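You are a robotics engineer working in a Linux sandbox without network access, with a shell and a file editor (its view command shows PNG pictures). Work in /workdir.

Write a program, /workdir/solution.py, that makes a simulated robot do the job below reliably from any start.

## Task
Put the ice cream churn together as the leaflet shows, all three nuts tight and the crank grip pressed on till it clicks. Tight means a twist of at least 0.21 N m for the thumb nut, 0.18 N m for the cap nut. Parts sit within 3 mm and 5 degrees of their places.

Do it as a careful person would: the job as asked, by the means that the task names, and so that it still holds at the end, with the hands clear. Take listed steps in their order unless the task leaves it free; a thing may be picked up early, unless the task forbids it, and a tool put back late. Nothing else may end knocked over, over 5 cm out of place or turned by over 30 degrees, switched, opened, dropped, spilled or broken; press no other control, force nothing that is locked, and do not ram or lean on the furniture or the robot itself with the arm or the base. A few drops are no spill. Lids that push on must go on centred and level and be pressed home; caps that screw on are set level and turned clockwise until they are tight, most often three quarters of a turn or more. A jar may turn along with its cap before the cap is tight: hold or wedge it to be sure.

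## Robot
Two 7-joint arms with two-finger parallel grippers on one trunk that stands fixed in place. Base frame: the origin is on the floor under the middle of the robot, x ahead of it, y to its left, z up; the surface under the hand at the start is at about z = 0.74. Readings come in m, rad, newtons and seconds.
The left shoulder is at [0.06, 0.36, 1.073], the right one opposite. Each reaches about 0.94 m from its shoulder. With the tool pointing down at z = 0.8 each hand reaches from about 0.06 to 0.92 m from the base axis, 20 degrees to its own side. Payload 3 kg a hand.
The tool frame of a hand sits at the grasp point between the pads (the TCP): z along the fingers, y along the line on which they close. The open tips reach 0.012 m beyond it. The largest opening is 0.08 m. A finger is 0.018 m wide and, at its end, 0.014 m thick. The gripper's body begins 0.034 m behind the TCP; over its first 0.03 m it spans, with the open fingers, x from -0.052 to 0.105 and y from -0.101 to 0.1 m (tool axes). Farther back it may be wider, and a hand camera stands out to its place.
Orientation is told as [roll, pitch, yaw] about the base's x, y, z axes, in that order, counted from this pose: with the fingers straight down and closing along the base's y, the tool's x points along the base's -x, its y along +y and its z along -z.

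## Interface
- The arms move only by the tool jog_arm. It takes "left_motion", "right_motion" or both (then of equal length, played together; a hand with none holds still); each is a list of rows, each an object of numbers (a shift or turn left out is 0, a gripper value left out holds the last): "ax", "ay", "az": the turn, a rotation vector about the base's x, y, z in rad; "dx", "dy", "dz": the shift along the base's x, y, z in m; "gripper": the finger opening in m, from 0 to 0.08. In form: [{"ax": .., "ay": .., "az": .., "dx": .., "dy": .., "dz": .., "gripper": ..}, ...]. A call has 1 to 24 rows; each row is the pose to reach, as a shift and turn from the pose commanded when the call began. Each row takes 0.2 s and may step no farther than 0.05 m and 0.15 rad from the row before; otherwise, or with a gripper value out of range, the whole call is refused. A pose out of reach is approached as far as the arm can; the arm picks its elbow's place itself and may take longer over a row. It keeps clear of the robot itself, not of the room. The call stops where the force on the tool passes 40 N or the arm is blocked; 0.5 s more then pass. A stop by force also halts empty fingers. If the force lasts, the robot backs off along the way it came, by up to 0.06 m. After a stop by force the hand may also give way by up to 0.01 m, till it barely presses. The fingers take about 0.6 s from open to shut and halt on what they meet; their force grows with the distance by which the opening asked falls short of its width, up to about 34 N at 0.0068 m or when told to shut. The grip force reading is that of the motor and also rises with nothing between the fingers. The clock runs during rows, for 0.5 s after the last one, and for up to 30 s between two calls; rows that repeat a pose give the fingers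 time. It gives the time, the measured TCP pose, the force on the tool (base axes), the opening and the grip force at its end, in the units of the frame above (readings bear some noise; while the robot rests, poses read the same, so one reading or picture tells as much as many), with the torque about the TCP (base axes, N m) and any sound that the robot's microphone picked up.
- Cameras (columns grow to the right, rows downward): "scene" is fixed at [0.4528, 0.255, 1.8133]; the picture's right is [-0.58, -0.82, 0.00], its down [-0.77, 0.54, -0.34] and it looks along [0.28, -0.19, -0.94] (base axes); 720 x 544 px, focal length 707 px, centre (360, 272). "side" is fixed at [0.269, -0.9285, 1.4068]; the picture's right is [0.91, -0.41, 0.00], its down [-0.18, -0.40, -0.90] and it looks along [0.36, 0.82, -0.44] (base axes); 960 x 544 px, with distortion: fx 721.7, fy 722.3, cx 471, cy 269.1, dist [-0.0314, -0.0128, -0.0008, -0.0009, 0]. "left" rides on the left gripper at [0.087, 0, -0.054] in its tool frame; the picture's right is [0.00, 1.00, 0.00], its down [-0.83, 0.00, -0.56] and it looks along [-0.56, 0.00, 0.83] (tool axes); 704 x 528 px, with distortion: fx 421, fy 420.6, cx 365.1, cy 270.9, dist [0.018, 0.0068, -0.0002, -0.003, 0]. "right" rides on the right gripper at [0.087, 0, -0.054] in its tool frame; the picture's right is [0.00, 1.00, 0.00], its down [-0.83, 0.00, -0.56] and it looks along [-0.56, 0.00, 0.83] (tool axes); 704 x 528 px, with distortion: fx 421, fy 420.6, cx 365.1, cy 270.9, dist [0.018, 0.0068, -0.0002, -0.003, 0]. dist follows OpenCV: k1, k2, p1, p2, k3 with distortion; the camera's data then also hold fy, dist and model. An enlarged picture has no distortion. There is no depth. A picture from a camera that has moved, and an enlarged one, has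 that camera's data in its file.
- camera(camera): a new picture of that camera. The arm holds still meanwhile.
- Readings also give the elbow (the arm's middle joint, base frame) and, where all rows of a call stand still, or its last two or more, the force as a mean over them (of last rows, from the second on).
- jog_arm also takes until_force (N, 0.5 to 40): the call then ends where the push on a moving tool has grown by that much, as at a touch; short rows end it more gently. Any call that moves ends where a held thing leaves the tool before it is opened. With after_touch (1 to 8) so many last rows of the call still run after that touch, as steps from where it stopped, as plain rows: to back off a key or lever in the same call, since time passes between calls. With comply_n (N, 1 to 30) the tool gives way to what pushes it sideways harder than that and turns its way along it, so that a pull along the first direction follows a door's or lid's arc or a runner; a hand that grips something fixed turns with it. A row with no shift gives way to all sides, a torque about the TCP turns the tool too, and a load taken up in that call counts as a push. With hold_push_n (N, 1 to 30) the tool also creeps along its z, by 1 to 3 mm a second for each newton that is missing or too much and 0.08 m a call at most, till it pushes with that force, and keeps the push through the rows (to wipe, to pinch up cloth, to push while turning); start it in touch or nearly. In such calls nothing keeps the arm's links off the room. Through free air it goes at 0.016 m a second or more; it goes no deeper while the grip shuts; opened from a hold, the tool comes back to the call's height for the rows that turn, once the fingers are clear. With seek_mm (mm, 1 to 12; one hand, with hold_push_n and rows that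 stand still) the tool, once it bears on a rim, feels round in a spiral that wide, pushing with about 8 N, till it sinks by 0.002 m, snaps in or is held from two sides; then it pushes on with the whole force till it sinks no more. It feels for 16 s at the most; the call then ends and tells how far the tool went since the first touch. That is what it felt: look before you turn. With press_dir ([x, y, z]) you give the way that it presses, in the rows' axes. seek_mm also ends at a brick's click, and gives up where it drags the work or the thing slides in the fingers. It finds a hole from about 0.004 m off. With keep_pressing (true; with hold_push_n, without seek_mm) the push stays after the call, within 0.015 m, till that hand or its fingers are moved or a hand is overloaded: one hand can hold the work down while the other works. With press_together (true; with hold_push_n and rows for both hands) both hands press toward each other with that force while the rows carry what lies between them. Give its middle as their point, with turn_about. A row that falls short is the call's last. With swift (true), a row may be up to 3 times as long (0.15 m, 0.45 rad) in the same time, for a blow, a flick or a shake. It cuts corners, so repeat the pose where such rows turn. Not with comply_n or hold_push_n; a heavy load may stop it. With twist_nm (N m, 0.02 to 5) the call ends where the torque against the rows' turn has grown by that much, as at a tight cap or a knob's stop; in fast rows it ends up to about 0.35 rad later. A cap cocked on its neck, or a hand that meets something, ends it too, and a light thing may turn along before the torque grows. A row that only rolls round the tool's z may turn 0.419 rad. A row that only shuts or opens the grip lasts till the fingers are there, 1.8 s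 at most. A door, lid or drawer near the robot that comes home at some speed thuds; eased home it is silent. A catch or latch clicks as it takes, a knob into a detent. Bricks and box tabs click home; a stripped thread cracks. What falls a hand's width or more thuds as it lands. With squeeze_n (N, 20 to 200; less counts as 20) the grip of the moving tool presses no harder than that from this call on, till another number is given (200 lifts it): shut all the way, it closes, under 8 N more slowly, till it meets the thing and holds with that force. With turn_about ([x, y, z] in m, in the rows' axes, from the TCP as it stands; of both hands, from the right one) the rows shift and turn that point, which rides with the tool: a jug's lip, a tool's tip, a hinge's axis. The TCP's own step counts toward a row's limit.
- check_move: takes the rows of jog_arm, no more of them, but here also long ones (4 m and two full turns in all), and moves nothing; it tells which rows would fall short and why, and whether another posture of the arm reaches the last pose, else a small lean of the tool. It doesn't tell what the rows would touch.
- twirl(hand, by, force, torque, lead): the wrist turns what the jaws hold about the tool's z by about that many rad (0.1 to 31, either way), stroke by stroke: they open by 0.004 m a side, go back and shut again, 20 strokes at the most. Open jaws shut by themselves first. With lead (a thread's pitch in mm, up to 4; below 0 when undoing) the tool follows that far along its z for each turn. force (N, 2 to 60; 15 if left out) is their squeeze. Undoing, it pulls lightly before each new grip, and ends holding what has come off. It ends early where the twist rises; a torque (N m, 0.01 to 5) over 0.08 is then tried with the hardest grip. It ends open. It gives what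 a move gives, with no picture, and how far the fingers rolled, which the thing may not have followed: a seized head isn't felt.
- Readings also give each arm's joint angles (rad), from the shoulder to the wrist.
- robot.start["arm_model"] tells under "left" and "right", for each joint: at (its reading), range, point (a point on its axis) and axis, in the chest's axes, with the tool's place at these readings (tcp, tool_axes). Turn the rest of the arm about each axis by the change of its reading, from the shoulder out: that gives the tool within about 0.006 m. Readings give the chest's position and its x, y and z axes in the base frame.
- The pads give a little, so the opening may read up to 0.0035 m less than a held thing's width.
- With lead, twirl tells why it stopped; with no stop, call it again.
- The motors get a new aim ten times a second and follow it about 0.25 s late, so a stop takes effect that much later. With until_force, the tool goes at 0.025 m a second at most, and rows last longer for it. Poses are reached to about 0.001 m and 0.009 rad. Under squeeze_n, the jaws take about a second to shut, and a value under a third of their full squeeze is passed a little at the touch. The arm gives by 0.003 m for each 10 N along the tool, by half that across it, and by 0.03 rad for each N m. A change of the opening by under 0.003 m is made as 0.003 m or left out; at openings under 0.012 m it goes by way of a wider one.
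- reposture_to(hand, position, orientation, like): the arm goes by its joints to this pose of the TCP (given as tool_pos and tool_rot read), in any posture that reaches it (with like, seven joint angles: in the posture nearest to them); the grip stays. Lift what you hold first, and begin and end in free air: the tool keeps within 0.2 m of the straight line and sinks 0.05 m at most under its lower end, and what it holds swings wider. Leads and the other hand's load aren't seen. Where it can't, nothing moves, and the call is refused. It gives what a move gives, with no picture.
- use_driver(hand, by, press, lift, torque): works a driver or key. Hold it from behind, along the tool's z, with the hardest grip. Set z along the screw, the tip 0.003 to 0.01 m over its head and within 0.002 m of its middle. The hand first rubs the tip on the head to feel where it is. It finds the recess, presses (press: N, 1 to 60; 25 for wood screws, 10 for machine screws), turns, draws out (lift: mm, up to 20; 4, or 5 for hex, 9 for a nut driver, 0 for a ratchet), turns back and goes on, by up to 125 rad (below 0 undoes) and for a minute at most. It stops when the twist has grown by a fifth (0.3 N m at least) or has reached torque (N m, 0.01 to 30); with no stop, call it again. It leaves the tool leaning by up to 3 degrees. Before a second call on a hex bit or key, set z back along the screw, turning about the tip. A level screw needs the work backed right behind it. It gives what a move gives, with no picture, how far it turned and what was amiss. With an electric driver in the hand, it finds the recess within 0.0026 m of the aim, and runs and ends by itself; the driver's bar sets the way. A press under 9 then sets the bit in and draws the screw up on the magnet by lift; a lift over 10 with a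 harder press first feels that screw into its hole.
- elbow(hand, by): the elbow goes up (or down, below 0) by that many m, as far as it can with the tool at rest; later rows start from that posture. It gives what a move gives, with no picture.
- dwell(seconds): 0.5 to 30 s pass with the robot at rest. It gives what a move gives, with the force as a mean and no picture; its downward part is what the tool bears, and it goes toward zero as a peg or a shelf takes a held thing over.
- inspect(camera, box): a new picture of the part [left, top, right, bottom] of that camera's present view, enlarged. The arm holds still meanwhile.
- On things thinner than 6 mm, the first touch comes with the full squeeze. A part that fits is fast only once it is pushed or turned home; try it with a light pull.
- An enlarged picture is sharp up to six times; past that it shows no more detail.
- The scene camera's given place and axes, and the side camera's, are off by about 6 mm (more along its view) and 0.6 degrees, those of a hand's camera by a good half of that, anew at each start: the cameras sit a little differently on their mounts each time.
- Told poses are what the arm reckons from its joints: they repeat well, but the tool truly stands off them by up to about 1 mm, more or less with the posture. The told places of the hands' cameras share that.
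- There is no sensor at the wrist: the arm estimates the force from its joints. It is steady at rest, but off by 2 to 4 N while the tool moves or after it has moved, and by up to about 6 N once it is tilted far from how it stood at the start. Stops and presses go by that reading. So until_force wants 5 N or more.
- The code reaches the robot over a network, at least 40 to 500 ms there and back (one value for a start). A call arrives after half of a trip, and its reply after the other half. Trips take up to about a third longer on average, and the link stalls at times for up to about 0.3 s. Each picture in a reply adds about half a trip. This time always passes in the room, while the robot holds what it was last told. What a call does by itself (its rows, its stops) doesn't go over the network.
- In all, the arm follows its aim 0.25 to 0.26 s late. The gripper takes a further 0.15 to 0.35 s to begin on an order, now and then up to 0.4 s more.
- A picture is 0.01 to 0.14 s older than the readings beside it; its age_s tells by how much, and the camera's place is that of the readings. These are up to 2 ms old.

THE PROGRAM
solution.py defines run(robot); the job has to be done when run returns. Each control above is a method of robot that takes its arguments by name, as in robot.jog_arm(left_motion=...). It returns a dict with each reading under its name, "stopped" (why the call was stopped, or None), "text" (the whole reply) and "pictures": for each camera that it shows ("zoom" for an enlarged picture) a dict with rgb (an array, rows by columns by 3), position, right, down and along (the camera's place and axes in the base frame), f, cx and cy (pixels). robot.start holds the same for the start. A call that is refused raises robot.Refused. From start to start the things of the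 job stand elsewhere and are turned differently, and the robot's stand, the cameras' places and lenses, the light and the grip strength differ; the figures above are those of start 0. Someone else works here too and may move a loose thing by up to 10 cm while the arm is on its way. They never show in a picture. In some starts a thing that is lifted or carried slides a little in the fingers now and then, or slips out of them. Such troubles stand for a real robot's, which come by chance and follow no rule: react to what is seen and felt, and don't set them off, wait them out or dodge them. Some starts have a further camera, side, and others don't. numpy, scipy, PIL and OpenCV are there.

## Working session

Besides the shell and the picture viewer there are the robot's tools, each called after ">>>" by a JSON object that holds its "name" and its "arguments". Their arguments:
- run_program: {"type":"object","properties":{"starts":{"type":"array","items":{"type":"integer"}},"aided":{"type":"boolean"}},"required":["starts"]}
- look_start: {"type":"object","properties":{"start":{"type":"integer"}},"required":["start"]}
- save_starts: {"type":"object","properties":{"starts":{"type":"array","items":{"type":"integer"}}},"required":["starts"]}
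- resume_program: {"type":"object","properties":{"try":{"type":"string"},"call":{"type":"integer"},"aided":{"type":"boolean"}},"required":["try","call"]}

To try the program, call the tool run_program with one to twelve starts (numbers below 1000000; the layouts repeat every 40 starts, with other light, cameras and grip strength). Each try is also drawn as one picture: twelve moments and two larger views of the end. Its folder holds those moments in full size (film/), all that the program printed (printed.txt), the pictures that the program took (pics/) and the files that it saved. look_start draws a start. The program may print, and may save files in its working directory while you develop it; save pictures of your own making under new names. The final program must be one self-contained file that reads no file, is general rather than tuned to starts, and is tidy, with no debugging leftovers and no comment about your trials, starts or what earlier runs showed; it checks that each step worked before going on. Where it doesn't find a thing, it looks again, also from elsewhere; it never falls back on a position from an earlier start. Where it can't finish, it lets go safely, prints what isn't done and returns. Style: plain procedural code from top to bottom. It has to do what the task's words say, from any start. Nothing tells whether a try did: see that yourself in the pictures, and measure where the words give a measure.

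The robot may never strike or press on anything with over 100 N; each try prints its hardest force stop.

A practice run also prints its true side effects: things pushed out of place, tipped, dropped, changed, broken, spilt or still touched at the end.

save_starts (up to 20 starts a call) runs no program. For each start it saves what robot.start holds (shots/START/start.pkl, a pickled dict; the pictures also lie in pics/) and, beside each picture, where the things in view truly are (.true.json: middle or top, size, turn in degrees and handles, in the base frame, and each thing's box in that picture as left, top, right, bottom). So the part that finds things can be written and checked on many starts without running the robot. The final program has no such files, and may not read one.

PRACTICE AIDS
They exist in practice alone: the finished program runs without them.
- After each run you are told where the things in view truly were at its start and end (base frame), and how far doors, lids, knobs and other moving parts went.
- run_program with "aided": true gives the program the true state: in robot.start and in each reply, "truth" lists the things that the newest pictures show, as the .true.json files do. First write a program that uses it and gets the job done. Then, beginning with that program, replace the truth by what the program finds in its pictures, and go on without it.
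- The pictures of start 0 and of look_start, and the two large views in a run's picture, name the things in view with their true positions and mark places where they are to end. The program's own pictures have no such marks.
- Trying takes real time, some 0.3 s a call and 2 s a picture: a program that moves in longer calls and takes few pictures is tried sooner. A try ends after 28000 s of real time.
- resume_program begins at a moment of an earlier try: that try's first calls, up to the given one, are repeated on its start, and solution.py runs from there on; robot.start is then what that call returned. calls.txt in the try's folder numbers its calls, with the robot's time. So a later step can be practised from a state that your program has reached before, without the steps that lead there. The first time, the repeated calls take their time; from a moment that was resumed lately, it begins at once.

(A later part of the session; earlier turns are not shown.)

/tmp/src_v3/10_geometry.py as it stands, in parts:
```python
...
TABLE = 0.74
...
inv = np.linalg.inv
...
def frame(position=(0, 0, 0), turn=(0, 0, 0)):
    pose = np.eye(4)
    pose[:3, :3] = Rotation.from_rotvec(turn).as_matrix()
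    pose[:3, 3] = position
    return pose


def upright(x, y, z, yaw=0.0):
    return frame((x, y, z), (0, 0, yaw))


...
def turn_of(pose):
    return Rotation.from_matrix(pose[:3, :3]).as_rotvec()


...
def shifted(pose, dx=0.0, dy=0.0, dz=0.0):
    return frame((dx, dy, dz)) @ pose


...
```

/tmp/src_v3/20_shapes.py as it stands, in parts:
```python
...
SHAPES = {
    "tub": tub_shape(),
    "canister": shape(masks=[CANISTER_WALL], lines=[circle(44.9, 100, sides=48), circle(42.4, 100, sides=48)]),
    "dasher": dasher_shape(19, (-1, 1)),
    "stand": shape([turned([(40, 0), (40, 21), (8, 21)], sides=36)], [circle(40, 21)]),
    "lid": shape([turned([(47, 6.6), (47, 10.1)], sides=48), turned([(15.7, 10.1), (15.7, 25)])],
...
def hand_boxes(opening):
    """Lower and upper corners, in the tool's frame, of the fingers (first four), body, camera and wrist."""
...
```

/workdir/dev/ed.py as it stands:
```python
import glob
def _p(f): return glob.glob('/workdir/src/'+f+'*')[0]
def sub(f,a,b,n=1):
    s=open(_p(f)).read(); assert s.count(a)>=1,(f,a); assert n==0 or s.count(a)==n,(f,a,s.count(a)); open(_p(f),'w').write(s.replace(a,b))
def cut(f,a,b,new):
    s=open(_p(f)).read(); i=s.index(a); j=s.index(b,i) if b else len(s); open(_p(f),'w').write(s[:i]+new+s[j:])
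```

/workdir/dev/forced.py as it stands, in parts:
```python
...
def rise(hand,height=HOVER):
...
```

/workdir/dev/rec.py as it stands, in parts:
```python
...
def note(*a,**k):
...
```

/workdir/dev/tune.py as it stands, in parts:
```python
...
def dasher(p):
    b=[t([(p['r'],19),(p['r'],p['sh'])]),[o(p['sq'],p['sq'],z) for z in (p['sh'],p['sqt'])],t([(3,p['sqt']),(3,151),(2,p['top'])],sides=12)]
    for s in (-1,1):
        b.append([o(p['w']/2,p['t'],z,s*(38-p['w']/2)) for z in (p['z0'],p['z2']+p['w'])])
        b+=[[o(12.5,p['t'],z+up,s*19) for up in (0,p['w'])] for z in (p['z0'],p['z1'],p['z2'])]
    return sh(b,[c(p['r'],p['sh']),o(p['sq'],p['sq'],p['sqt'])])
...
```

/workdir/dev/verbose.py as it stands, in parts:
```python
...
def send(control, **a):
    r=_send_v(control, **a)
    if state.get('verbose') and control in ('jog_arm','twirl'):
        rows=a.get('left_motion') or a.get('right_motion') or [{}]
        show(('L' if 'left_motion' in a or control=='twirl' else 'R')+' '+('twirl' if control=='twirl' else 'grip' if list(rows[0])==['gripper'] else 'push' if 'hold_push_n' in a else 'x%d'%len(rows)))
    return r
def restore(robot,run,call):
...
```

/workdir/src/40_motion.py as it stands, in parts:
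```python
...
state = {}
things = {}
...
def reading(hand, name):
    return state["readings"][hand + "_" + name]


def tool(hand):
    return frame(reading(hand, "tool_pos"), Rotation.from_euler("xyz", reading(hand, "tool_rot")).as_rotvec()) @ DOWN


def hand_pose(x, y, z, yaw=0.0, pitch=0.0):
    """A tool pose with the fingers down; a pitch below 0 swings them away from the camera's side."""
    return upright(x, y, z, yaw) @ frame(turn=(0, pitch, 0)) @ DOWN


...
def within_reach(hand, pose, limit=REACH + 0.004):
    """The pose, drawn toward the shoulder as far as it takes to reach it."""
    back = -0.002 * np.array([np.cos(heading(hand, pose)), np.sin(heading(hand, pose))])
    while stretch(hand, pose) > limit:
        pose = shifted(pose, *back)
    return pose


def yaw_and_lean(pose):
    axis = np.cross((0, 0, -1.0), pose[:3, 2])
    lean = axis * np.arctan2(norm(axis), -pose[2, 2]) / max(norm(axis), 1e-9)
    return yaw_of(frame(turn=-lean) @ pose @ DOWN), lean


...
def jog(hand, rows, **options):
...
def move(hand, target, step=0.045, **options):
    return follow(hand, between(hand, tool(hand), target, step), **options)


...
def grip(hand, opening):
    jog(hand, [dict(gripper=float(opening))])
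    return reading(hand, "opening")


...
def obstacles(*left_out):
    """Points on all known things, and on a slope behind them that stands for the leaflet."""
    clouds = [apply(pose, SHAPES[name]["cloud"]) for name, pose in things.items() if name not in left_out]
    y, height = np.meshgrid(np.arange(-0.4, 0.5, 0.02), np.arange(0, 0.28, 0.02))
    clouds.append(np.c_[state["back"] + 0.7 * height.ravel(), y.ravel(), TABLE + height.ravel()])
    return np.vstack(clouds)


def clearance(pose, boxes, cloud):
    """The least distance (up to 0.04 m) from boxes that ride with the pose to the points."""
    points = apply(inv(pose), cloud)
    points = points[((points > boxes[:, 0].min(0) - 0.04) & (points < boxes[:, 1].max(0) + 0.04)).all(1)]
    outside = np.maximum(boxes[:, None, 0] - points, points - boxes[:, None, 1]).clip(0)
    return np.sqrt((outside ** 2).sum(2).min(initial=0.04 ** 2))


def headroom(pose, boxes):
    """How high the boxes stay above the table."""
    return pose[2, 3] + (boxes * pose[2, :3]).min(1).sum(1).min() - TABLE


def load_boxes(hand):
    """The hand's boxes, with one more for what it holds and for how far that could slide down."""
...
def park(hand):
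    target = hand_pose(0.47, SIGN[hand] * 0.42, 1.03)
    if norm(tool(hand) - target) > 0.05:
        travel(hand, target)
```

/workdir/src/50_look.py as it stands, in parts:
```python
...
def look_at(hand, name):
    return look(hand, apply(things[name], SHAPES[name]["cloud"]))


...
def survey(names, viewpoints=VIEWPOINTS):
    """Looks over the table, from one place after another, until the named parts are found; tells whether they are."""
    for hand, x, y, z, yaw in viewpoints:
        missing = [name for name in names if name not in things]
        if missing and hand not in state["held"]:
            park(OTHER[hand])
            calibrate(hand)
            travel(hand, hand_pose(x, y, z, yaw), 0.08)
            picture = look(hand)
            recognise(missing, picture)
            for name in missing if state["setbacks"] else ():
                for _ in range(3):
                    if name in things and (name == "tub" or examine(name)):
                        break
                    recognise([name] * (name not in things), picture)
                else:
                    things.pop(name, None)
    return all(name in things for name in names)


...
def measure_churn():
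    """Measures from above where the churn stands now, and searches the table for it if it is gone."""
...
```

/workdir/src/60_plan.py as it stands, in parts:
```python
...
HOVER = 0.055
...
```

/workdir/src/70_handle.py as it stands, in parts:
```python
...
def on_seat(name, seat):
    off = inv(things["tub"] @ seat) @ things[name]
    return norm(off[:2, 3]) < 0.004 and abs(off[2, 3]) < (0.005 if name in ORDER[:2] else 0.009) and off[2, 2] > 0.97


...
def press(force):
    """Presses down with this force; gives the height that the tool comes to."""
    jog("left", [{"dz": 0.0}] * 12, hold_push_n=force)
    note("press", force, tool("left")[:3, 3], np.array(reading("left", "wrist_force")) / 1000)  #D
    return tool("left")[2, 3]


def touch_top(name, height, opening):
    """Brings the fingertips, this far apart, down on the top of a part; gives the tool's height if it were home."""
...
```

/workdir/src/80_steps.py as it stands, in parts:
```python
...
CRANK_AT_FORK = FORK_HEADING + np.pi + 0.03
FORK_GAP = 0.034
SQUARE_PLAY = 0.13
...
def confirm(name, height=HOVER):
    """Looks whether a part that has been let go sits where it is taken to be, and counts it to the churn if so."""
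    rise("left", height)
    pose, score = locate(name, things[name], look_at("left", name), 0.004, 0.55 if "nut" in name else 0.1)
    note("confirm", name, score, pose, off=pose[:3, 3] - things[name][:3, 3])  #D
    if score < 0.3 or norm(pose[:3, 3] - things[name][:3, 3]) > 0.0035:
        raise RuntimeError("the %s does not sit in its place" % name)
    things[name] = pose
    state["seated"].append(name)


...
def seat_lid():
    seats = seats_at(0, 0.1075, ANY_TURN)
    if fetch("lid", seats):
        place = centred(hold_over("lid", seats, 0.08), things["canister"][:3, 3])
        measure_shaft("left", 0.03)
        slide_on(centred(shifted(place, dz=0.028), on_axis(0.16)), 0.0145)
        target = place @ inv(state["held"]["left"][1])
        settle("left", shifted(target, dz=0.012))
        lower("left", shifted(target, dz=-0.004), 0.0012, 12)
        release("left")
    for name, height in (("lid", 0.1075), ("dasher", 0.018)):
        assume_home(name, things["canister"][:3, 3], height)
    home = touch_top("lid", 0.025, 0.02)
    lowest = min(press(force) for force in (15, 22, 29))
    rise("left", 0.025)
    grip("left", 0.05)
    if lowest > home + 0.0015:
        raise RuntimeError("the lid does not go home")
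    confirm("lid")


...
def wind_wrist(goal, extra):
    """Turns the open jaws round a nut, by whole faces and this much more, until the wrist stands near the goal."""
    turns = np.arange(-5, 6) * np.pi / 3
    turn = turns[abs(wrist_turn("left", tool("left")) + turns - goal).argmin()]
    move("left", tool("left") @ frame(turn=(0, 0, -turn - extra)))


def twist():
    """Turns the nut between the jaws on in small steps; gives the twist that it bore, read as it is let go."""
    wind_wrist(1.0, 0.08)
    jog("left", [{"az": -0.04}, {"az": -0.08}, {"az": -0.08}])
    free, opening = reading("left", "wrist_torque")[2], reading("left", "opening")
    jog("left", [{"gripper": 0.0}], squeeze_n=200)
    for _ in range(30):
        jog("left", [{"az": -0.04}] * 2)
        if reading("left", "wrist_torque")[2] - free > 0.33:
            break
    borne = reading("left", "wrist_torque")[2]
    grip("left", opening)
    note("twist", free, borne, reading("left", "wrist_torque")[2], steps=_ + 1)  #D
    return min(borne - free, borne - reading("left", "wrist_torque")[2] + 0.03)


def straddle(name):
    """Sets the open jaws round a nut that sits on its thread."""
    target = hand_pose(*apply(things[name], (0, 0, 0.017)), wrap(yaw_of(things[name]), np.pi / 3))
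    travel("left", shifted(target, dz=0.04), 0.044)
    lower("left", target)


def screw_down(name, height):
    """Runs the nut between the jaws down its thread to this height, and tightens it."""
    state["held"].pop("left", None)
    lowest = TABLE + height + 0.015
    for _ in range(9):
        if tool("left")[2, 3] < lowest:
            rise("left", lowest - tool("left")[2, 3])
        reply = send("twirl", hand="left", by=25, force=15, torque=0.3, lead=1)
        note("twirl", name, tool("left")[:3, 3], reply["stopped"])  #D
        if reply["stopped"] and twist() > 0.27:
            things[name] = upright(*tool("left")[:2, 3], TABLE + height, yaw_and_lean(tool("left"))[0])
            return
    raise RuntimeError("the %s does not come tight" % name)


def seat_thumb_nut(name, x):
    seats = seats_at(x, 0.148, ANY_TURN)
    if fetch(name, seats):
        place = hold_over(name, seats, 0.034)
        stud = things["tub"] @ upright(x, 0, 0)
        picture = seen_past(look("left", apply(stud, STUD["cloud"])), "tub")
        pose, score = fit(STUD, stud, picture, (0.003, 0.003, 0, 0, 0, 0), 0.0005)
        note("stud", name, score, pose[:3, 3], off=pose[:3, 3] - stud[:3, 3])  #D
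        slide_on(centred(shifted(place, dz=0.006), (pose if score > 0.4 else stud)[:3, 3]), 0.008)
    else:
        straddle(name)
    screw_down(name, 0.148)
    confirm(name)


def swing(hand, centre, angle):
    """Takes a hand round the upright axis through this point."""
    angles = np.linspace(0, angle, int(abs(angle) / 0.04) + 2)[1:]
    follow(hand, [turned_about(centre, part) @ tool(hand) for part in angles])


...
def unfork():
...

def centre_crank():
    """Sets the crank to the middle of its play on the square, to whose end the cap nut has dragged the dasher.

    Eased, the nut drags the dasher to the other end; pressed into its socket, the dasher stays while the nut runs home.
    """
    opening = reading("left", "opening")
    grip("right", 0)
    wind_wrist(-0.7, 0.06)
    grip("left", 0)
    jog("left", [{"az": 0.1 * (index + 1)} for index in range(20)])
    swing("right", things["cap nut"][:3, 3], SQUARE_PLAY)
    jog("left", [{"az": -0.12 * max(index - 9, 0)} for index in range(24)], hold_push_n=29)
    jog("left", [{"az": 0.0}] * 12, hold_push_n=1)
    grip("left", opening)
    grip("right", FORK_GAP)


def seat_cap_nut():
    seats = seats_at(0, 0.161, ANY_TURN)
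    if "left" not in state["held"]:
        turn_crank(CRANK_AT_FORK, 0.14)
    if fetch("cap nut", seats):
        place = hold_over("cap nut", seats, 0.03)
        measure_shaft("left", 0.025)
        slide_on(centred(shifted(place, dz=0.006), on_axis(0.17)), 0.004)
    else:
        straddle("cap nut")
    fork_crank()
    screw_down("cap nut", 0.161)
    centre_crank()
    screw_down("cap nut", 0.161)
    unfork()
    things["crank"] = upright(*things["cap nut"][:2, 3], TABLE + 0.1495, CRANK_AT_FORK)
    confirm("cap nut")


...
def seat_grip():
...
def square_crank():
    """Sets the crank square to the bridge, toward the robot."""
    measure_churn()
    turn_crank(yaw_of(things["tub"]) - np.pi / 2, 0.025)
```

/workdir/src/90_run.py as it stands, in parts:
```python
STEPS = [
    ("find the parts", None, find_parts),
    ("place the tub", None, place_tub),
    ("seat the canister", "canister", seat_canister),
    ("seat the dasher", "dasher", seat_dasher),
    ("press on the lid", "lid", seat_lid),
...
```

>>> {"name": "resume_program", "arguments": {"try": "044_start55", "call": 368, "aided": true}}

```text
start 55: the program ran to its end; ended at 1441 s after 145 calls; force stops 0; side effects: none; picture: runs/048_start55/film.png
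truly, at the start (base frame, m): churn tub middle [0.71, 0.166, 0.821], turned -87.0 degrees; churn canister middle [0.675, 0.349, 0.79], turned -83.0 degrees; dasher middle [0.84, 0.364, 0.82], turned -91.0 degrees; canister lid middle [0.668, 0.509, 0.753], turned -56.0 degrees; churn bridge middle [0.678, -0.008, 0.746], turned -10.0 degrees; churn crank middle [0.811, -0.124, 0.758], turned -62.0 degrees; thumb nut middle [0.585, -0.11, 0.747], turned -116.0 degrees; thumb nut middle [0.61, -0.181, 0.747], turned -82.0 degrees; cap nut middle [0.686, -0.119, 0.75], turned -117.0 degrees; crank grip middle [0.699, -0.219, 0.763], turned -81.0 degrees
truly, at the end (base frame, m): churn tub middle [0.73, 0.182, 0.821], turned -83.0 degrees; churn canister middle [0.73, 0.183, 0.804], turned -77.0 degrees; dasher middle [0.73, 0.183, 0.834], turned -76.0 degrees; canister lid middle [0.73, 0.183, 0.859], turned -126.0 degrees; churn bridge middle [0.729, 0.183, 0.882], turned -83.0 degrees; churn crank middle [0.703, 0.176, 0.908], turned -166.0 degrees; thumb nut middle [0.742, 0.087, 0.895], turned 158.0 degrees; thumb nut middle [0.718, 0.277, 0.895], turned -162.0 degrees; cap nut middle [0.729, 0.182, 0.911], turned -119.0 degrees; crank grip middle [0.699, -0.219, 0.763], turned -81.0 degrees; dasher stand middle [0.84, 0.364, 0.751], turned -91.0 degrees; churn leaflet middle [1.0, 0.029, 0.873], turned -92.0 degrees
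```

```bash
cd /workdir; grep -v '^ *$' runs/048_start55/printed.txt | cut -c1-250
```

```text
16 t1207 press 24 (729.4 181.5 933.2) (-3.4 2.6 24.5) 
   (728.7 181.9 933.0) 0.0166 [-4.6, 3.1, 25.7]
   (730.0 180.9 932.1) 0.0181 [0.5, 2.0, 24.9]
   (728.2 179.4 931.8) 0.0192 [-3.1, -2.3, 23.9]
PEEK pressed 0.016 24 offset 89.0 crank -160.0 nut-crank 102.0 [0.728, 0.183, 0.911]
  [stop] 40 the twist at the wrist rose to the torque asked for
40 t1266 twirl cap nut (728.0 181.7 918.2) the twist at the wrist rose to the torque asked for 
46 t1273 twist 0.21 0.59 0.36 steps=2 
  [stop] 47 the twist at the wrist rose to the torque asked for
47 t1286 twirl cap nut (728.5 181.5 918.1) the twist at the wrist rose to the torque asked for 
60 t1301 twist 0.17 0.51 0.13 steps=9 
PEEK tight offset 89.0 crank -165.0 nut-crank 38.0 [0.729, 0.182, 0.911]
91 t1349 press 16 (729.5 181.4 933.4) (-0.5 2.1 15.8) 
   (728.7 181.2 933.2) 0.0158 [-3.5, 3.2, 13.9]
   (729.1 183.1 933.4) 0.0158 [-1.2, 5.1, 16.4]
   (728.8 181.1 932.6) 0.0176 [-1.7, 2.1, 15.6]
PEEK pressed 0.016 16 offset 90.0 crank -160.0 nut-crank 109.0 [0.729, 0.183, 0.911]
  [stop] 113 the twist at the wrist rose to the torque asked for
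113 t1408 twirl cap nut (729.0 180.8 918.1) the twist at the wrist rose to the torque asked for 
125 t1422 twist 0.0800 0.48 0.15 steps=8 
PEEK tight offset 90.0 crank -166.0 nut-crank 47.0 [0.729, 0.182, 0.911]
```

```bash
cd /workdir/dev; python3 - <<'EOF'
from ed import *
sub('70','''    off = inv(things["tub"] @ seat) @ things[name]
    return norm''','''    best_seen = frame((0, 0, 0.1 * (name == "canister")))
    off = inv(things["tub"] @ seat @ best_seen) @ things[name] @ best_seen
    return norm''',1)
sub('80','look_at("left", name), 0.004, 0.55','look_at("left", name), 0.005, 0.55',1)
sub('80','things[name][:3, 3]) > 0.0035:','things[name][:3, 3]) > 0.0055:',1)
sub('80','def twist():','def twist(aim):',1)
sub('80','"""Turns the nut between the jaws on in small steps; gives the twist that it bore, read as it is let go."""','"""Turns the nut between the jaws on in small steps, up to this twist; gives what it bore, read as it is let go."""',1)
sub('80','- free > 0.33:','- free > aim:',1)
cut('80','def screw_down(name, height):','def seat_thumb_nut(','''def run_down(name, height):
    """Runs the nut between the jaws down its thread, until it comes to bear at this height."""
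    state["held"].pop("left", None)
    for _ in range(6):
        stopped = send("twirl", hand="left", by=25, force=15, torque=0.3, lead=1)["stopped"]
        note("twirl", name, tool("left")[:3, 3], stopped)  #D
        if reading("left", "opening") < 0.02:
            raise RuntimeError("the %s is not between the jaws" % name)
        things[name] = upright(*tool("left")[:2, 3], TABLE + height, yaw_and_lean(tool("left"))[0])
        move("left", shifted(tool("left"), dz=TABLE + height + 0.017 - tool("left")[2, 3]), until_force=9)
        if stopped:
            return
    raise RuntimeError("the %s does not run home" % name)


def screw_down(name, height):
    """Tightens the nut between the jaws, and feels on its top that it has come down to this height."""
    for aim in (0.33, 0.38, 0.43, 0.48, 0.48):
        run_down(name, height)
        if twist(aim) > 0.27:
            break
    else:
        raise RuntimeError("the %s does not come tight" % name)
    home = touch_top(name, SHAPES[name]["cloud"][:, 2].max(), 0)
    note("top", name, tool("left")[2, 3] - home)  #D
    if tool("left")[2, 3] > home + 0.003:
        raise RuntimeError("the %s is stuck above its seat" % name)
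    rise("left", 0.02)
    grip("left", 0.044)


''')
cut('80','def centre_crank():','def seat_cap_nut():','''def centre_crank():
    """Sets the crank to the middle of its play on the square, to whose end the cap nut has dragged the dasher.

    Eased, the nut drags the dasher to the other end. Pressed into its socket, the dasher then stays while
    the fingertips spin the nut home by its dome.
    """
    grip("right", 0)
    wind_wrist(-0.8, 0.06)
    grip("left", 0)
    jog("left", [{"az": 0.125 * (index + 1)} for index in range(22)])
    swing("right", things["cap nut"][:3, 3], SQUARE_PLAY)
    grip("left", 0.044)
    touch_top("cap nut", 0.0205, 0.016)
    press(20)
    jog("left", [{"az": -0.14 * (index + 1)} for index in range(22)], hold_push_n=20)
    rise("left", 0.035)
    grip("right", FORK_GAP)


''')
sub('80','''    screw_down("cap nut", 0.161)
    centre_crank()
    screw_down("cap nut", 0.161)
''','''    run_down("cap nut", 0.161)
    centre_crank()
    straddle("cap nut")
    screw_down("cap nut", 0.161)
''',1)
sub('80','''    screw_down(name, 0.148)
    confirm(name)''','''    screw_down(name, 0.148)
    confirm(name, 0.02)''',1)
sub('80','''    confirm("cap nut")''','''    confirm("cap nut", 0.02)''',1)
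sub('90','''        things.pop(name, None)
''','''        things.pop(name, None)
        measure_churn()
''',1)
sub('80','for force in (15, 22, 29))','for force in (15, 22, 29, 30))',1)
EOF
cd ..; cat > dev/exp_55.py <<'EOF'
def run(robot):
    restore(robot,'044_start55',368)
    things['cap nut']=upright(*tool('left')[:2,3],.901,yaw_and_lean(tool('left'))[0])
    move("left", shifted(tool("left"), dz=TABLE + .161 + 0.017 - tool("left")[2, 3]), until_force=9)
    centre_crank()
    straddle("cap nut")
    screw_down("cap nut",.161)
    unfork()
    things["crank"] = upright(*things["cap nut"][:2, 3], TABLE + 0.1495, CRANK_AT_FORK)
    confirm("cap nut", 0.02)
    seat_grip(); square_crank(); park('left')
    print(' '*2500)
EOF
dev/mk dev/verbose.py dev/exp_55.py
```

```text
1930 solution.py
```

>>> {"name": "resume_program", "arguments": {"try": "044_start55", "call": 368, "aided": true}}

```text
start 55: the program ran to its end; ended at 1398 s after 129 calls; force stops 0; side effects: none; picture: runs/049_start55/film.png
truly, at the start (base frame, m): churn tub middle [0.71, 0.166, 0.821], turned -87.0 degrees; churn canister middle [0.675, 0.349, 0.79], turned -83.0 degrees; dasher middle [0.84, 0.364, 0.82], turned -91.0 degrees; canister lid middle [0.668, 0.509, 0.753], turned -56.0 degrees; churn bridge middle [0.678, -0.008, 0.746], turned -10.0 degrees; churn crank middle [0.811, -0.124, 0.758], turned -62.0 degrees; thumb nut middle [0.585, -0.11, 0.747], turned -116.0 degrees; thumb nut middle [0.61, -0.181, 0.747], turned -82.0 degrees; cap nut middle [0.686, -0.119, 0.75], turned -117.0 degrees; crank grip middle [0.699, -0.219, 0.763], turned -81.0 degrees
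truly, at the end (base frame, m): churn tub middle [0.73, 0.182, 0.821], turned -83.0 degrees; churn canister middle [0.73, 0.183, 0.804], turned -77.0 degrees; canister lid middle [0.73, 0.183, 0.859], turned -126.0 degrees; churn bridge middle [0.729, 0.183, 0.882], turned -83.0 degrees; churn crank middle [0.703, 0.179, 0.908], turned -172.0 degrees; thumb nut middle [0.742, 0.087, 0.895], turned 158.0 degrees; thumb nut middle [0.718, 0.278, 0.895], turned -162.0 degrees; cap nut middle [0.729, 0.183, 0.911], turned -120.0 degrees; crank grip middle [0.674, 0.175, 0.924], turned -148.0 degrees; jar lid middle [0.676, -0.705, 0.76], turned -90.0 degrees
```

```bash
cd /workdir; grep -v '^ *$' runs/049_start55/printed.txt | cut -c1-200
```

```text
17 t1209 press 20 (729.5 181.2 933.3) (-2.2 2.8 20.8) 
  [stop] 23 the twist at the wrist rose to the torque asked for
23 t1241 twirl cap nut (728.8 181.6 918.2) the twist at the wrist rose to the torque asked for 
33 t1250 twist 0.16 0.58 0.25 steps=5 
41 t1260 top cap nut -0.0003 
  [text] 46 right hand out of reach, approached as far as the arm can: row 6 (row 6: joint 5 at its end (1 is at the shoulder); short by 0.011 m and 0.017 rad)
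49 t1274 confirm cap nut 0.75 [727.0 182.7 901.0 y-16.8 t0.0] off=(-1.8 1.1 -0.0)  ERR(-2.0 -0.3 -0.0) -0.8
51 t1278 crank crank 0.83 [727.2 181.9 889.5 y-158.7 t0.0]  ERR(-0.9 -0.8 0.5) -0.7
51 t1278 turn -14.77 
55 t1282 close tub 0.55 [729.4 181.7 740.0 y-83.5 t0.0] off=(0.1 -0.0 0.0) all=0.55  ERR(-0.6 -0.3 0.0) -0.5
55 t1282 plan move grip 0.59 right [620.0 -160.0 740.0 y0.0 t0.0]  ERR(-79.0 59.0 0.0)
59 t1294 close grip 0.92 [699.0 -219.3 740.0 y0.0 t0.0] off=(1.6 -0.8 -0.0) all=0.92  ERR(0.0 -0.3 -0.0)
65 t1302 pick grip 0.0246 [699.0 -219.3 740.0 y0.0 t0.0] hand=right cost=-0.29 lean=0.0000 x=0.0000  ERR(0.0 -0.3 -0.0)
68 t1306 held grip 0.90 [619.7 -159.7 759.7 y-0.2 t0.2] off=(-0.0 -0.0 -0.0) turn=(1.7 -4.3 -0.1)  ERR(-0.3 -0.7 -0.3)
78 t1324 close grip 0.92 [618.6 -160.1 740.0 y-0.1 t0.0] off=(-1.0 0.5 -0.0) all=0.92  ERR(-1.4 -0.1 -0.0)
84 t1332 pick grip 0.0245 [618.6 -160.1 740.0 y-0.1 t0.0] hand=left cost=-0.22 lean=0.0000 x=0.0000  ERR(-1.4 -0.1 -0.0)
88 t1340 held grip 0.84 [676.5 160.7 945.4 y-53.4 t1.5] off=(0.2 0.1 0.7) turn=(4.3 -23.5 0.0)  ERR(-0.5 -0.3 -0.6)
89 t1340 track bridge 0.69 [727.0 179.8 876.0 y96.9 t0.0] off=(-1.7 -1.0 -0.0)  ERR(-2.0 -3.2 -0.0) -0.1
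90 t1340 crank crank 0.70 [726.6 181.7 888.8 y-158.6 t0.0]  ERR(-1.5 -1.1 -0.2) -0.6
95 t1352 slide grip [676.1 161.8 900.9 y-53.5 t0.2] short=-0.0011 force=(0.2 0.6 2.3)  ERR(-0.9 0.8 -45.1)
106 t1368 press 14 (677.0 161.5 959.1) (-0.2 1.3 13.7) 
  [text] 107 heard: snap
107 t1371 press 21 (676.8 160.6 958.2) (-3.6 1.6 21.5) 
111 t1377 crank crank 0.77 [727.5 182.0 888.9 y-158.1 t0.0]  ERR(-0.6 -0.8 -0.1) -0.1
113 t1378 confirm grip 0.82 [676.9 161.7 899.4 y-158.1 t0.0] off=(0.1 0.2 0.0)  ERR(-0.1 -0.3 -0.6)
116 t1380 close tub 0.55 [729.2 181.7 740.0 y-83.5 t0.0] off=(-0.2 -0.1 0.0) all=0.55  ERR(-0.8 -0.3 0.0) -0.5
118 t1382 crank crank 0.79 [727.5 182.0 888.9 y-158.1 t0.0]  ERR(-0.6 -0.8 -0.1) -0.1
118 t1382 turn -15.35 
126 t1394 crank crank 0.79 [727.8 182.3 889.2 y-172.7 t0.0]  ERR(-0.9 -0.4 -0.8) -0.7
126 t1394 turn -0.75 
```

```bash
cd /workdir; cp -r src /tmp/src_v4; cat > dev/forced2.py <<'EOF'

# forced drops of the dasher (always) and the canister (sometimes)
_rise=rise; _todo=None
def rise(hand,height=HOVER):
    global _todo,_rng
    if _todo is None:
        _rng=np.random.default_rng(int(state["robot"].start["pictures"]["left"]["f"]*1000)+1)
        _todo={"dasher"}|({"canister"} if _rng.random()<.5 else set())
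    _rise(hand,height)
    name=state["held"].get(hand,[None])[0]
    if name in _todo and height==HOVER:
        _todo.discard(name); p=tool(hand); a=_rng.uniform(-1.8,1.8)+np.pi/2
        tilt={"canister":.75,"dasher":_rng.uniform(0,.15)}[name]
        T=frame(p[:3,3],tilt*np.array([np.cos(a),np.sin(a),0]))@frame(turn=turn_of(p))
        if name=="dasher": T=shifted(T,dx=_rng.uniform(-.04,0),dy=_rng.uniform(-.03,.01),dz=_rng.uniform(0,.05))
        for k in range(8):
            if clearance(T,hand_boxes(.06),obstacles(name))>.02 and headroom(T,load_boxes(hand)[:-1])>.01: break
            T=shifted(T,dz=.015)
        move(hand,within_reach(hand,T)); grip(hand,.06); send("dwell",seconds=1.5)
        move(hand,within_reach(hand,hand_pose(*tool(hand)[:2,3],max(tool(hand)[2,3],.95),yaw_and_lean(tool(hand))[0]))); print("  FORCED",name); grip(hand,0)
STEPS[:]=STEPS[:5]
EOF
dev/mk dev/forced2.py
```

```text
1903 solution.py
```

>>> {"name": "run_program", "arguments": {"starts": [80,81,82,83,84,85,86,87,88,89], "aided": true}}

```text
start 80: the program ran to its end; ended at 2160 s after 321 calls; force stops 0; side effects: none; picture: runs/050_start80/film.png
truly, at the start (base frame, m): churn tub middle [0.717, 0.148, 0.821], turned -101.0 degrees; churn canister middle [0.677, 0.35, 0.79], turned -85.0 degrees; dasher middle [0.828, 0.349, 0.82], turned -81.0 degrees; canister lid middle [0.825, 0.476, 0.753], turned -75.0 degrees; churn bridge middle [0.782, -0.033, 0.746], turned 7.0 degrees; churn crank middle [0.884, -0.165, 0.758], turned -85.0 degrees; thumb nut middle [0.63, -0.117, 0.747], turned -95.0 degrees; thumb nut middle [0.626, -0.057, 0.747], turned -111.0 degrees; cap nut middle [0.765, -0.105, 0.75], turned -81.0 degrees; crank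 grip middle [0.695, -0.093, 0.763], turned -89.0 degrees
truly, at the end (base frame, m): churn tub middle [0.705, 0.153, 0.821], turned -106.0 degrees; churn canister middle [0.706, 0.153, 0.804], turned 169.0 degrees; dasher middle [0.824, 0.158, 0.747], turned -5.0 degrees; canister lid middle [0.825, 0.476, 0.753], turned -75.0 degrees; churn bridge middle [0.782, -0.033, 0.746], turned 7.0 degrees; churn crank middle [0.884, -0.165, 0.758], turned -85.0 degrees; thumb nut middle [0.63, -0.117, 0.747], turned -95.0 degrees; thumb nut middle [0.626, -0.057, 0.747], turned -111.0 degrees; cap nut middle [0.765, -0.105, 0.75], turned -81.0 degrees; crank grip middle [0.695, -0.093, 0.763], turned -89.0 degrees; jar lid middle [0.676, -0.705, 0.76], turned -90.0 degrees
dasher: the dasher is nowhere to be seen
Not done: seat the dasher; press on the lid
                                                                                                                                                                                                                                                                                                                                                                                                                                                                                                                                                                                                                                                                                                                                                                                                                                                                                                                                                                                                                                                                                                                                                                                                                                                
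END 1 seated

start 81: the program ran to its end; ended at 355 s after 106 calls; force stops 0; side effects: none; picture: runs/050_start81/film.png
truly, at the start (base frame, m): churn tub middle [0.785, 0.153, 0.821], turned -96.0 degrees; churn canister middle [0.61, 0.302, 0.79], turned -75.0 degrees; dasher middle [0.77, 0.354, 0.82], turned -107.0 degrees; canister lid middle [0.839, 0.51, 0.753], turned -117.0 degrees; churn bridge middle [0.679, -0.014, 0.746], turned -10.0 degrees; churn crank middle [0.855, -0.095, 0.758], turned -100.0 degrees; thumb nut middle [0.628, -0.116, 0.747], turned -108.0 degrees; thumb nut middle [0.681, -0.15, 0.747], turned -93.0 degrees; cap nut middle [0.733, -0.127, 0.75], turned -83.0 degrees; crank grip middle [0.822, -0.208, 0.763], turned -80.0 degrees; dasher stand middle [0.77, 0.354, 0.751], turned -107.0 degrees
truly, at the end (base frame, m): churn tub middle [0.785, 0.153, 0.821], turned -96.0 degrees; churn canister middle [0.785, 0.154, 0.804], turned -156.0 degrees; dasher middle [0.672, 0.199, 0.747], turned -167.0 degrees; canister lid middle [0.839, 0.51, 0.753], turned -117.0 degrees; churn bridge middle [0.679, -0.014, 0.746], turned -10.0 degrees; churn crank middle [0.855, -0.095, 0.758], turned -100.0 degrees; thumb nut middle [0.628, -0.116, 0.747], turned -108.0 degrees; thumb nut middle [0.681, -0.15, 0.747], turned -93.0 degrees; cap nut middle [0.733, -0.127, 0.75], turned -83.0 degrees; crank grip middle [0.822, -0.208, 0.763], turned -80.0 degrees; dasher stand middle [0.77, 0.354, 0.751], turned -107.0 degrees; jar lid middle [0.676, -0.705, 0.76], turned -90.0 degrees
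sher: neither hand can get at the dasher
Not done: seat the dasher; press on the lid
                                                                                                                                                                                                                                                                                                                                                                                                                                                                                                                                                                                                                                                                                                                                                                                                                                                                                                                                                                                                                                                                                                                                                                                                                                                
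END 1 seated

start 82: the program ran to its end; ended at 1202 s after 198 calls; force stops 0; side effects: ch can on the floor; picture: runs/050_start82/film.png
truly, at the start (base frame, m): churn tub middle [0.763, 0.146, 0.821], turned -92.0 degrees; churn canister middle [0.612, 0.369, 0.79], turned -80.0 degrees; dasher middle [0.755, 0.318, 0.82], turned -98.0 degrees; canister lid middle [0.756, 0.498, 0.753], turned -105.0 degrees; churn bridge middle [0.716, -0.014, 0.746], turned -1.0 degrees; churn crank middle [0.818, -0.101, 0.758], turned -96.0 degrees; thumb nut middle [0.578, -0.064, 0.747], turned -103.0 degrees; thumb nut middle [0.687, -0.139, 0.747], turned -87.0 degrees; cap nut middle [0.754, -0.109, 0.75], turned -101.0 degrees; crank grip middle [0.814, -0.204, 0.763], turned -95.0 degrees; dasher stand middle [0.755, 0.318, 0.751], turned -98.0 degrees
truly, at the end (base frame, m): churn tub middle [0.763, 0.146, 0.821], turned -92.0 degrees; churn canister middle [0.951, 0.447, 0.05], turned -95.0 degrees; dasher middle [0.755, 0.318, 0.82], turned -98.0 degrees; canister lid middle [0.756, 0.498, 0.753], turned -105.0 degrees; churn bridge middle [0.716, -0.014, 0.746], turned -1.0 degrees; churn crank middle [0.818, -0.101, 0.758], turned -96.0 degrees; thumb nut middle [0.578, -0.064, 0.747], turned -103.0 degrees; thumb nut middle [0.687, -0.139, 0.747], turned -87.0 degrees; cap nut middle [0.754, -0.109, 0.75], turned -101.0 degrees; crank grip middle [0.814, -0.204, 0.763], turned -95.0 degrees; dasher stand middle [0.755, 0.318, 0.751], turned -98.0 degrees; jar lid middle [0.676, -0.705, 0.76], turned -90.0 degrees
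is nowhere to be seen
Not done: seat the canister; seat the dasher; press on the lid
                                                                                                                                                                                                                                                                                                                                                                                                                                                                                                                                                                                                                                                                                                                                                                                                                                                                                                                                                                                                                                                                                                                                                                                                                                                
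END 0 seated

start 83: the program ran to its end; ended at 421 s after 124 calls; force stops 0; side effects: none; picture: runs/050_start83/film.png
truly, at the start (base frame, m): churn tub middle [0.757, 0.17, 0.821], turned -89.0 degrees; churn canister middle [0.615, 0.374, 0.79], turned -83.0 degrees; dasher middle [0.745, 0.351, 0.82], turned -97.0 degrees; canister lid middle [0.77, 0.502, 0.753], turned -125.0 degrees; churn bridge middle [0.753, -0.041, 0.746], turned -6.0 degrees; churn crank middle [0.872, -0.133, 0.758], turned -111.0 degrees; thumb nut middle [0.735, 0.023, 0.747], turned -90.0 degrees; thumb nut middle [0.628, -0.129, 0.747], turned -124.0 degrees; cap nut middle [0.686, -0.127, 0.75], turned -81.0 degrees; crank grip middle [0.689, -0.186, 0.763], turned -76.0 degrees; dasher stand middle [0.745, 0.351, 0.751], turned -97.0 degrees
truly, at the end (base frame, m): churn tub middle [0.757, 0.17, 0.821], turned -89.0 degrees; churn canister middle [0.757, 0.169, 0.804], turned -162.0 degrees; dasher middle [0.646, 0.265, 0.747], turned -71.0 degrees; canister lid middle [0.77, 0.502, 0.753], turned -125.0 degrees; churn bridge middle [0.753, -0.041, 0.746], turned -6.0 degrees; churn crank middle [0.872, -0.133, 0.758], turned -111.0 degrees; thumb nut middle [0.735, 0.023, 0.747], turned -90.0 degrees; thumb nut middle [0.628, -0.129, 0.747], turned -124.0 degrees; cap nut middle [0.686, -0.127, 0.75], turned -81.0 degrees; crank grip middle [0.689, -0.186, 0.763], turned -76.0 degrees; dasher stand middle [0.746, 0.352, 0.751], turned -98.0 degrees; jar lid middle [0.676, -0.705, 0.76], turned -90.0 degrees
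sher: neither hand can get at the dasher
Not done: seat the dasher; press on the lid
                                                                                                                                                                                                                                                                                                                                                                                                                                                                                                                                                                                                                                                                                                                                                                                                                                                                                                                                                                                                                                                                                                                                                                                                                                                
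END 1 seated

start 84: the program ran to its end; ended at 1804 s after 266 calls; force stops 0; side effects: none; picture: runs/050_start84/film.png
truly, at the start (base frame, m): churn tub middle [0.787, 0.162, 0.821], turned -83.0 degrees; churn canister middle [0.597, 0.256, 0.79], turned -87.0 degrees; dasher middle [0.858, 0.353, 0.82], turned -112.0 degrees; canister lid middle [0.626, 0.411, 0.753], turned -120.0 degrees; churn bridge middle [0.841, -0.016, 0.746], turned -11.0 degrees; churn crank middle [0.846, -0.152, 0.758], turned -97.0 degrees; thumb nut middle [0.687, -0.03, 0.747], turned -72.0 degrees; thumb nut middle [0.676, -0.089, 0.747], turned -100.0 degrees; cap nut middle [0.636, 0.01, 0.75], turned -71.0 degrees; crank grip middle [0.772, -0.208, 0.763], turned -81.0 degrees; dasher stand middle [0.858, 0.353, 0.751], turned -112.0 degrees
truly, at the end (base frame, m): churn tub middle [0.785, 0.219, 0.821], turned -84.0 degrees; churn canister middle [0.786, 0.219, 0.804], turned -98.0 degrees; dasher middle [0.926, 0.397, 0.754], turned -3.0 degrees; canister lid middle [0.626, 0.411, 0.753], turned -120.0 degrees; churn bridge middle [0.841, -0.016, 0.746], turned -11.0 degrees; churn crank middle [0.846, -0.152, 0.758], turned -97.0 degrees; thumb nut middle [0.687, -0.03, 0.747], turned -72.0 degrees; thumb nut middle [0.676, -0.089, 0.747], turned -100.0 degrees; cap nut middle [0.636, 0.01, 0.75], turned -71.0 degrees; crank grip middle [0.772, -0.208, 0.763], turned -81.0 degrees; jar lid middle [0.676, -0.705, 0.76], turned -90.0 degrees
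dasher: the dasher is nowhere to be seen
Not done: seat the dasher; press on the lid
                                                                                                                                                                                                                                                                                                                                                                                                                                                                                                                                                                                                                                                                                                                                                                                                                                                                                                                                                                                                                                                                                                                                                                                                                                                
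END 1 seated

start 85: the program ran to its end; ended at 481 s after 137 calls; force stops 0; side effects: none; picture: runs/050_start85/film.png
truly, at the start (base frame, m): churn tub middle [0.787, 0.154, 0.821], turned -88.0 degrees; churn canister middle [0.617, 0.241, 0.79], turned -94.0 degrees; dasher middle [0.792, 0.333, 0.82], turned -105.0 degrees; canister lid middle [0.658, 0.441, 0.753], turned -58.0 degrees; churn bridge middle [0.698, -0.029, 0.746], turned -2.0 degrees; churn crank middle [0.855, -0.113, 0.758], turned -102.0 degrees; thumb nut middle [0.672, -0.099, 0.747], turned -73.0 degrees; thumb nut middle [0.598, -0.128, 0.747], turned -106.0 degrees; cap nut middle [0.756, -0.147, 0.75], turned -97.0 degrees; crank grip middle [0.766, -0.211, 0.763], turned -69.0 degrees
truly, at the end (base frame, m): churn tub middle [0.787, 0.154, 0.821], turned -88.0 degrees; churn canister middle [0.786, 0.154, 0.804], turned -165.0 degrees; dasher middle [0.672, 0.273, 0.747], turned -84.0 degrees; canister lid middle [0.658, 0.441, 0.753], turned -58.0 degrees; churn bridge middle [0.698, -0.029, 0.746], turned -2.0 degrees; churn crank middle [0.855, -0.113, 0.758], turned -102.0 degrees; thumb nut middle [0.672, -0.099, 0.747], turned -73.0 degrees; thumb nut middle [0.598, -0.128, 0.747], turned -106.0 degrees; cap nut middle [0.756, -0.147, 0.75], turned -97.0 degrees; crank grip middle [0.766, -0.211, 0.763], turned -69.0 degrees; dasher stand middle [0.792, 0.333, 0.751], turned -106.0 degrees; jar lid middle [0.676, -0.705, 0.76], turned -90.0 degrees
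sher: neither hand can get at the dasher
Not done: seat the dasher; press on the lid
                                                                                                                                                                                                                                                                                                                                                                                                                                                                                                                                                                                                                                                                                                                                                                                                                                                                                                                                                                                                                                                                                                                                                                                                                                                
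END 1 seated

start 86: the program ran to its end; ended at 355 s after 91 calls; force stops 0; side effects: none; picture: runs/050_start86/film.png
truly, at the start (base frame, m): churn tub middle [0.715, 0.146, 0.821], turned -101.0 degrees; churn canister middle [0.636, 0.33, 0.79], turned -89.0 degrees; dasher middle [0.829, 0.337, 0.82], turned -79.0 degrees; canister lid middle [0.805, 0.504, 0.753], turned -53.0 degrees; churn bridge middle [0.711, -0.043, 0.746], turned 5.0 degrees; churn crank middle [0.81, -0.157, 0.758], turned -93.0 degrees; thumb nut middle [0.628, -0.108, 0.747], turned -82.0 degrees; thumb nut middle [0.751, -0.231, 0.747], turned -62.0 degrees; cap nut middle [0.73, -0.138, 0.75], turned -84.0 degrees; crank grip middle [0.681, -0.158, 0.763], turned -122.0 degrees; dasher stand middle [0.829, 0.337, 0.751], turned -79.0 degrees
truly, at the end (base frame, m): churn tub middle [0.715, 0.146, 0.821], turned -101.0 degrees; churn canister middle [0.715, 0.146, 0.804], turned -160.0 degrees; dasher middle [0.834, 0.21, 0.747], turned -151.0 degrees; canister lid middle [0.805, 0.504, 0.753], turned -53.0 degrees; churn bridge middle [0.711, -0.043, 0.746], turned 5.0 degrees; churn crank middle [0.81, -0.157, 0.758], turned -93.0 degrees; thumb nut middle [0.628, -0.108, 0.747], turned -82.0 degrees; thumb nut middle [0.751, -0.231, 0.747], turned -62.0 degrees; cap nut middle [0.73, -0.138, 0.75], turned -84.0 degrees; crank grip middle [0.681, -0.158, 0.763], turned -122.0 degrees; dasher stand middle [0.828, 0.337, 0.751], turned -79.0 degrees; churn leaflet middle [1.041, 0.027, 0.873], turned -72.0 degrees; jar lid middle [0.676, -0.705, 0.76], turned -90.0 degrees
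s: 0.0802 is not a number from 0 to 0.08
Not done: seat the dasher; press on the lid
                                                                                                                                                                                                                                                                                                                                                                                                                                                                                                                                                                                                                                                                                                                                                                                                                                                                                                                                                                                                                                                                                                                                                                                                                                                
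END 1 seated

start 87: the program ran to its end; ended at 292 s after 110 calls; force stops 0; side effects: none; picture: runs/050_start87/film.png
truly, at the start (base frame, m): churn tub middle [0.731, 0.159, 0.821], turned -95.0 degrees; churn canister middle [0.623, 0.358, 0.79], turned -91.0 degrees; dasher middle [0.738, 0.351, 0.82], turned -82.0 degrees; canister lid middle [0.802, 0.481, 0.753], turned -76.0 degrees; churn bridge middle [0.693, -0.028, 0.746], turned 5.0 degrees; churn crank middle [0.888, -0.067, 0.758], turned -111.0 degrees; thumb nut middle [0.601, -0.085, 0.747], turned -96.0 degrees; thumb nut middle [0.66, -0.137, 0.747], turned -91.0 degrees; cap nut middle [0.719, -0.104, 0.75], turned -101.0 degrees; crank grip middle [0.851, -0.206, 0.763], turned -69.0 degrees; dasher stand middle [0.738, 0.351, 0.751], turned -82.0 degrees
truly, at the end (base frame, m): churn tub middle [0.731, 0.159, 0.821], turned -95.0 degrees; churn canister middle [0.731, 0.158, 0.804], turned -171.0 degrees; dasher middle [0.649, 0.269, 0.747], turned -38.0 degrees; canister lid middle [0.802, 0.481, 0.753], turned -76.0 degrees; churn bridge middle [0.693, -0.028, 0.746], turned 5.0 degrees; churn crank middle [0.888, -0.067, 0.758], turned -111.0 degrees; thumb nut middle [0.601, -0.085, 0.747], turned -96.0 degrees; thumb nut middle [0.66, -0.137, 0.747], turned -91.0 degrees; cap nut middle [0.719, -0.104, 0.75], turned -101.0 degrees; crank grip middle [0.851, -0.206, 0.763], turned -69.0 degrees; dasher stand middle [0.738, 0.351, 0.751], turned -82.0 degrees; jar lid middle [0.676, -0.705, 0.76], turned -90.0 degrees
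sher: neither hand can get at the dasher
Not done: seat the dasher; press on the lid
                                                                                                                                                                                                                                                                                                                                                                                                                                                                                                                                                                                                                                                                                                                                                                                                                                                                                                                                                                                                                                                                                                                                                                                                                                                
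END 1 seated

start 88: the program ran to its end; ended at 1578 s after 263 calls; force stops 0; side effects: none; picture: runs/050_start88/film.png
truly, at the start (base frame, m): churn tub middle [0.766, 0.131, 0.821], turned -87.0 degrees; churn canister middle [0.655, 0.331, 0.79], turned -100.0 degrees; dasher middle [0.834, 0.325, 0.82], turned -108.0 degrees; canister lid middle [0.761, 0.493, 0.753], turned -124.0 degrees; churn bridge middle [0.676, -0.043, 0.746], turned -3.0 degrees; churn crank middle [0.883, -0.094, 0.758], turned -95.0 degrees; thumb nut middle [0.679, -0.114, 0.747], turned -104.0 degrees; thumb nut middle [0.604, -0.142, 0.747], turned -114.0 degrees; cap nut middle [0.822, -0.081, 0.75], turned -82.0 degrees; crank grip middle [0.662, -0.194, 0.763], turned -64.0 degrees
truly, at the end (base frame, m): churn tub middle [0.766, 0.131, 0.821], turned -87.0 degrees; churn canister middle [0.767, 0.13, 0.804], turned -171.0 degrees; dasher middle [0.791, 0.253, 0.807], turned -104.0 degrees; canister lid middle [0.767, 0.13, 0.859], turned 179.0 degrees; churn bridge middle [0.676, -0.043, 0.746], turned -3.0 degrees; churn crank middle [0.883, -0.094, 0.758], turned -95.0 degrees; thumb nut middle [0.679, -0.114, 0.747], turned -104.0 degrees; thumb nut middle [0.604, -0.142, 0.747], turned -114.0 degrees; cap nut middle [0.822, -0.081, 0.75], turned -82.0 degrees; crank grip middle [0.662, -0.194, 0.763], turned -64.0 degrees; jar lid middle [0.676, -0.705, 0.76], turned -90.0 degrees
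 847.5 y-56.5 t0.0] off=(1.3 0.5 -0.0)  ERR(-0.1 0.9 0.5)
The churn is put together.
                                                                                                                                                                                                                                                                                                                                                                                                                                                                                                                                                                                                                                                                                                                                                                                                                                                                                                                                                                                                                                                                                                                                                                                                                                                
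END 3 seated

start 89: the program ran to its end; ended at 2645 s after 318 calls; force stops 0; side effects: none; picture: runs/050_start89/film.png
truly, at the start (base frame, m): churn tub middle [0.772, 0.148, 0.821], turned -69.0 degrees; churn canister middle [0.611, 0.349, 0.79], turned -81.0 degrees; dasher middle [0.752, 0.365, 0.82], turned -86.0 degrees; canister lid middle [0.671, 0.505, 0.753], turned -70.0 degrees; churn bridge middle [0.758, -0.019, 0.746], turned -2.0 degrees; churn crank middle [0.838, -0.098, 0.758], turned -81.0 degrees; thumb nut middle [0.596, -0.017, 0.747], turned -89.0 degrees; thumb nut middle [0.676, -0.155, 0.747], turned -82.0 degrees; cap nut middle [0.704, -0.078, 0.75], turned -108.0 degrees; crank grip middle [0.724, -0.213, 0.763], turned -86.0 degrees; dasher stand middle [0.752, 0.365, 0.751], turned -86.0 degrees
truly, at the end (base frame, m): churn tub middle [0.753, 0.18, 0.821], turned -66.0 degrees; churn canister middle [0.753, 0.18, 0.804], turned -176.0 degrees; dasher middle [0.761, 0.298, 0.756], turned -84.0 degrees; canister lid middle [0.671, 0.505, 0.753], turned -70.0 degrees; churn bridge middle [0.758, -0.019, 0.746], turned -2.0 degrees; churn crank middle [0.838, -0.098, 0.758], turned -81.0 degrees; thumb nut middle [0.596, -0.017, 0.747], turned -89.0 degrees; thumb nut middle [0.676, -0.155, 0.747], turned -82.0 degrees; cap nut middle [0.704, -0.078, 0.75], turned -108.0 degrees; crank grip middle [0.724, -0.213, 0.763], turned -86.0 degrees; dasher stand middle [0.752, 0.365, 0.751], turned -87.0 degrees; jar lid middle [0.676, -0.705, 0.76], turned -90.0 degrees
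dasher: the dasher is nowhere to be seen
Not done: seat the dasher; press on the lid
                                                                                                                                                                                                                                                                                                                                                                                                                                                                                                                                                                                                                                                                                                                                                                                                                                                                                                                                                                                                                                                                                                                                                                                                                                                
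END 1 seated
```

```bash
cd /workdir; for r in runs/02[2-47]* runs/044*; do grep -H -E 'slipped out' $r/printed.txt | grep -v EVENT | sed 's/.*runs\///; s/\/printed.*: the / /; s/ slipped.*//' ; done | awk '{c[$2" "$3]++; l[$2" "$3]=l[$2" "$3]" "$1} END{for(k in c) print k,c[k],l[k]}'; grep -H 'EVENT truth dasher' runs/0[24]*/printed.txt | grep -v '^runs/02[56]' | cut -c1-150; ls -d runs/02[2-47]* runs/044* | wc -l
```

```text
lid  5  024_start1 024_start20 024_start5 027_start50 044_start58
canister  2  024_start6 027_start48
first nut 4  024_start11 024_start14 027_start41 027_start49
dasher  1  022_start11
grip  4  024_start5 027_start44 027_start50 044_start52
cap nut 2  027_start41 044_start52
crank  1  044_start52
second nut 8  022_start2 024_start11 024_start20 027_start49 027_start50 027_start50 027_start51 044_start52
bridge  5  022_start1 024_start20 027_start50 044_start52 044_start55
raise RuntimeError("the 3  022_start1/printed.txt: 022_start11/printed.txt: 022_start2/printed.txt:
SETBACK the 6  023_start0/printed.txt: 023_start0/printed.txt: 023_start10/printed.txt: 023_start10/printed.txt: 023_start14/printed.txt: 023_start14/printed.txt:
54
```

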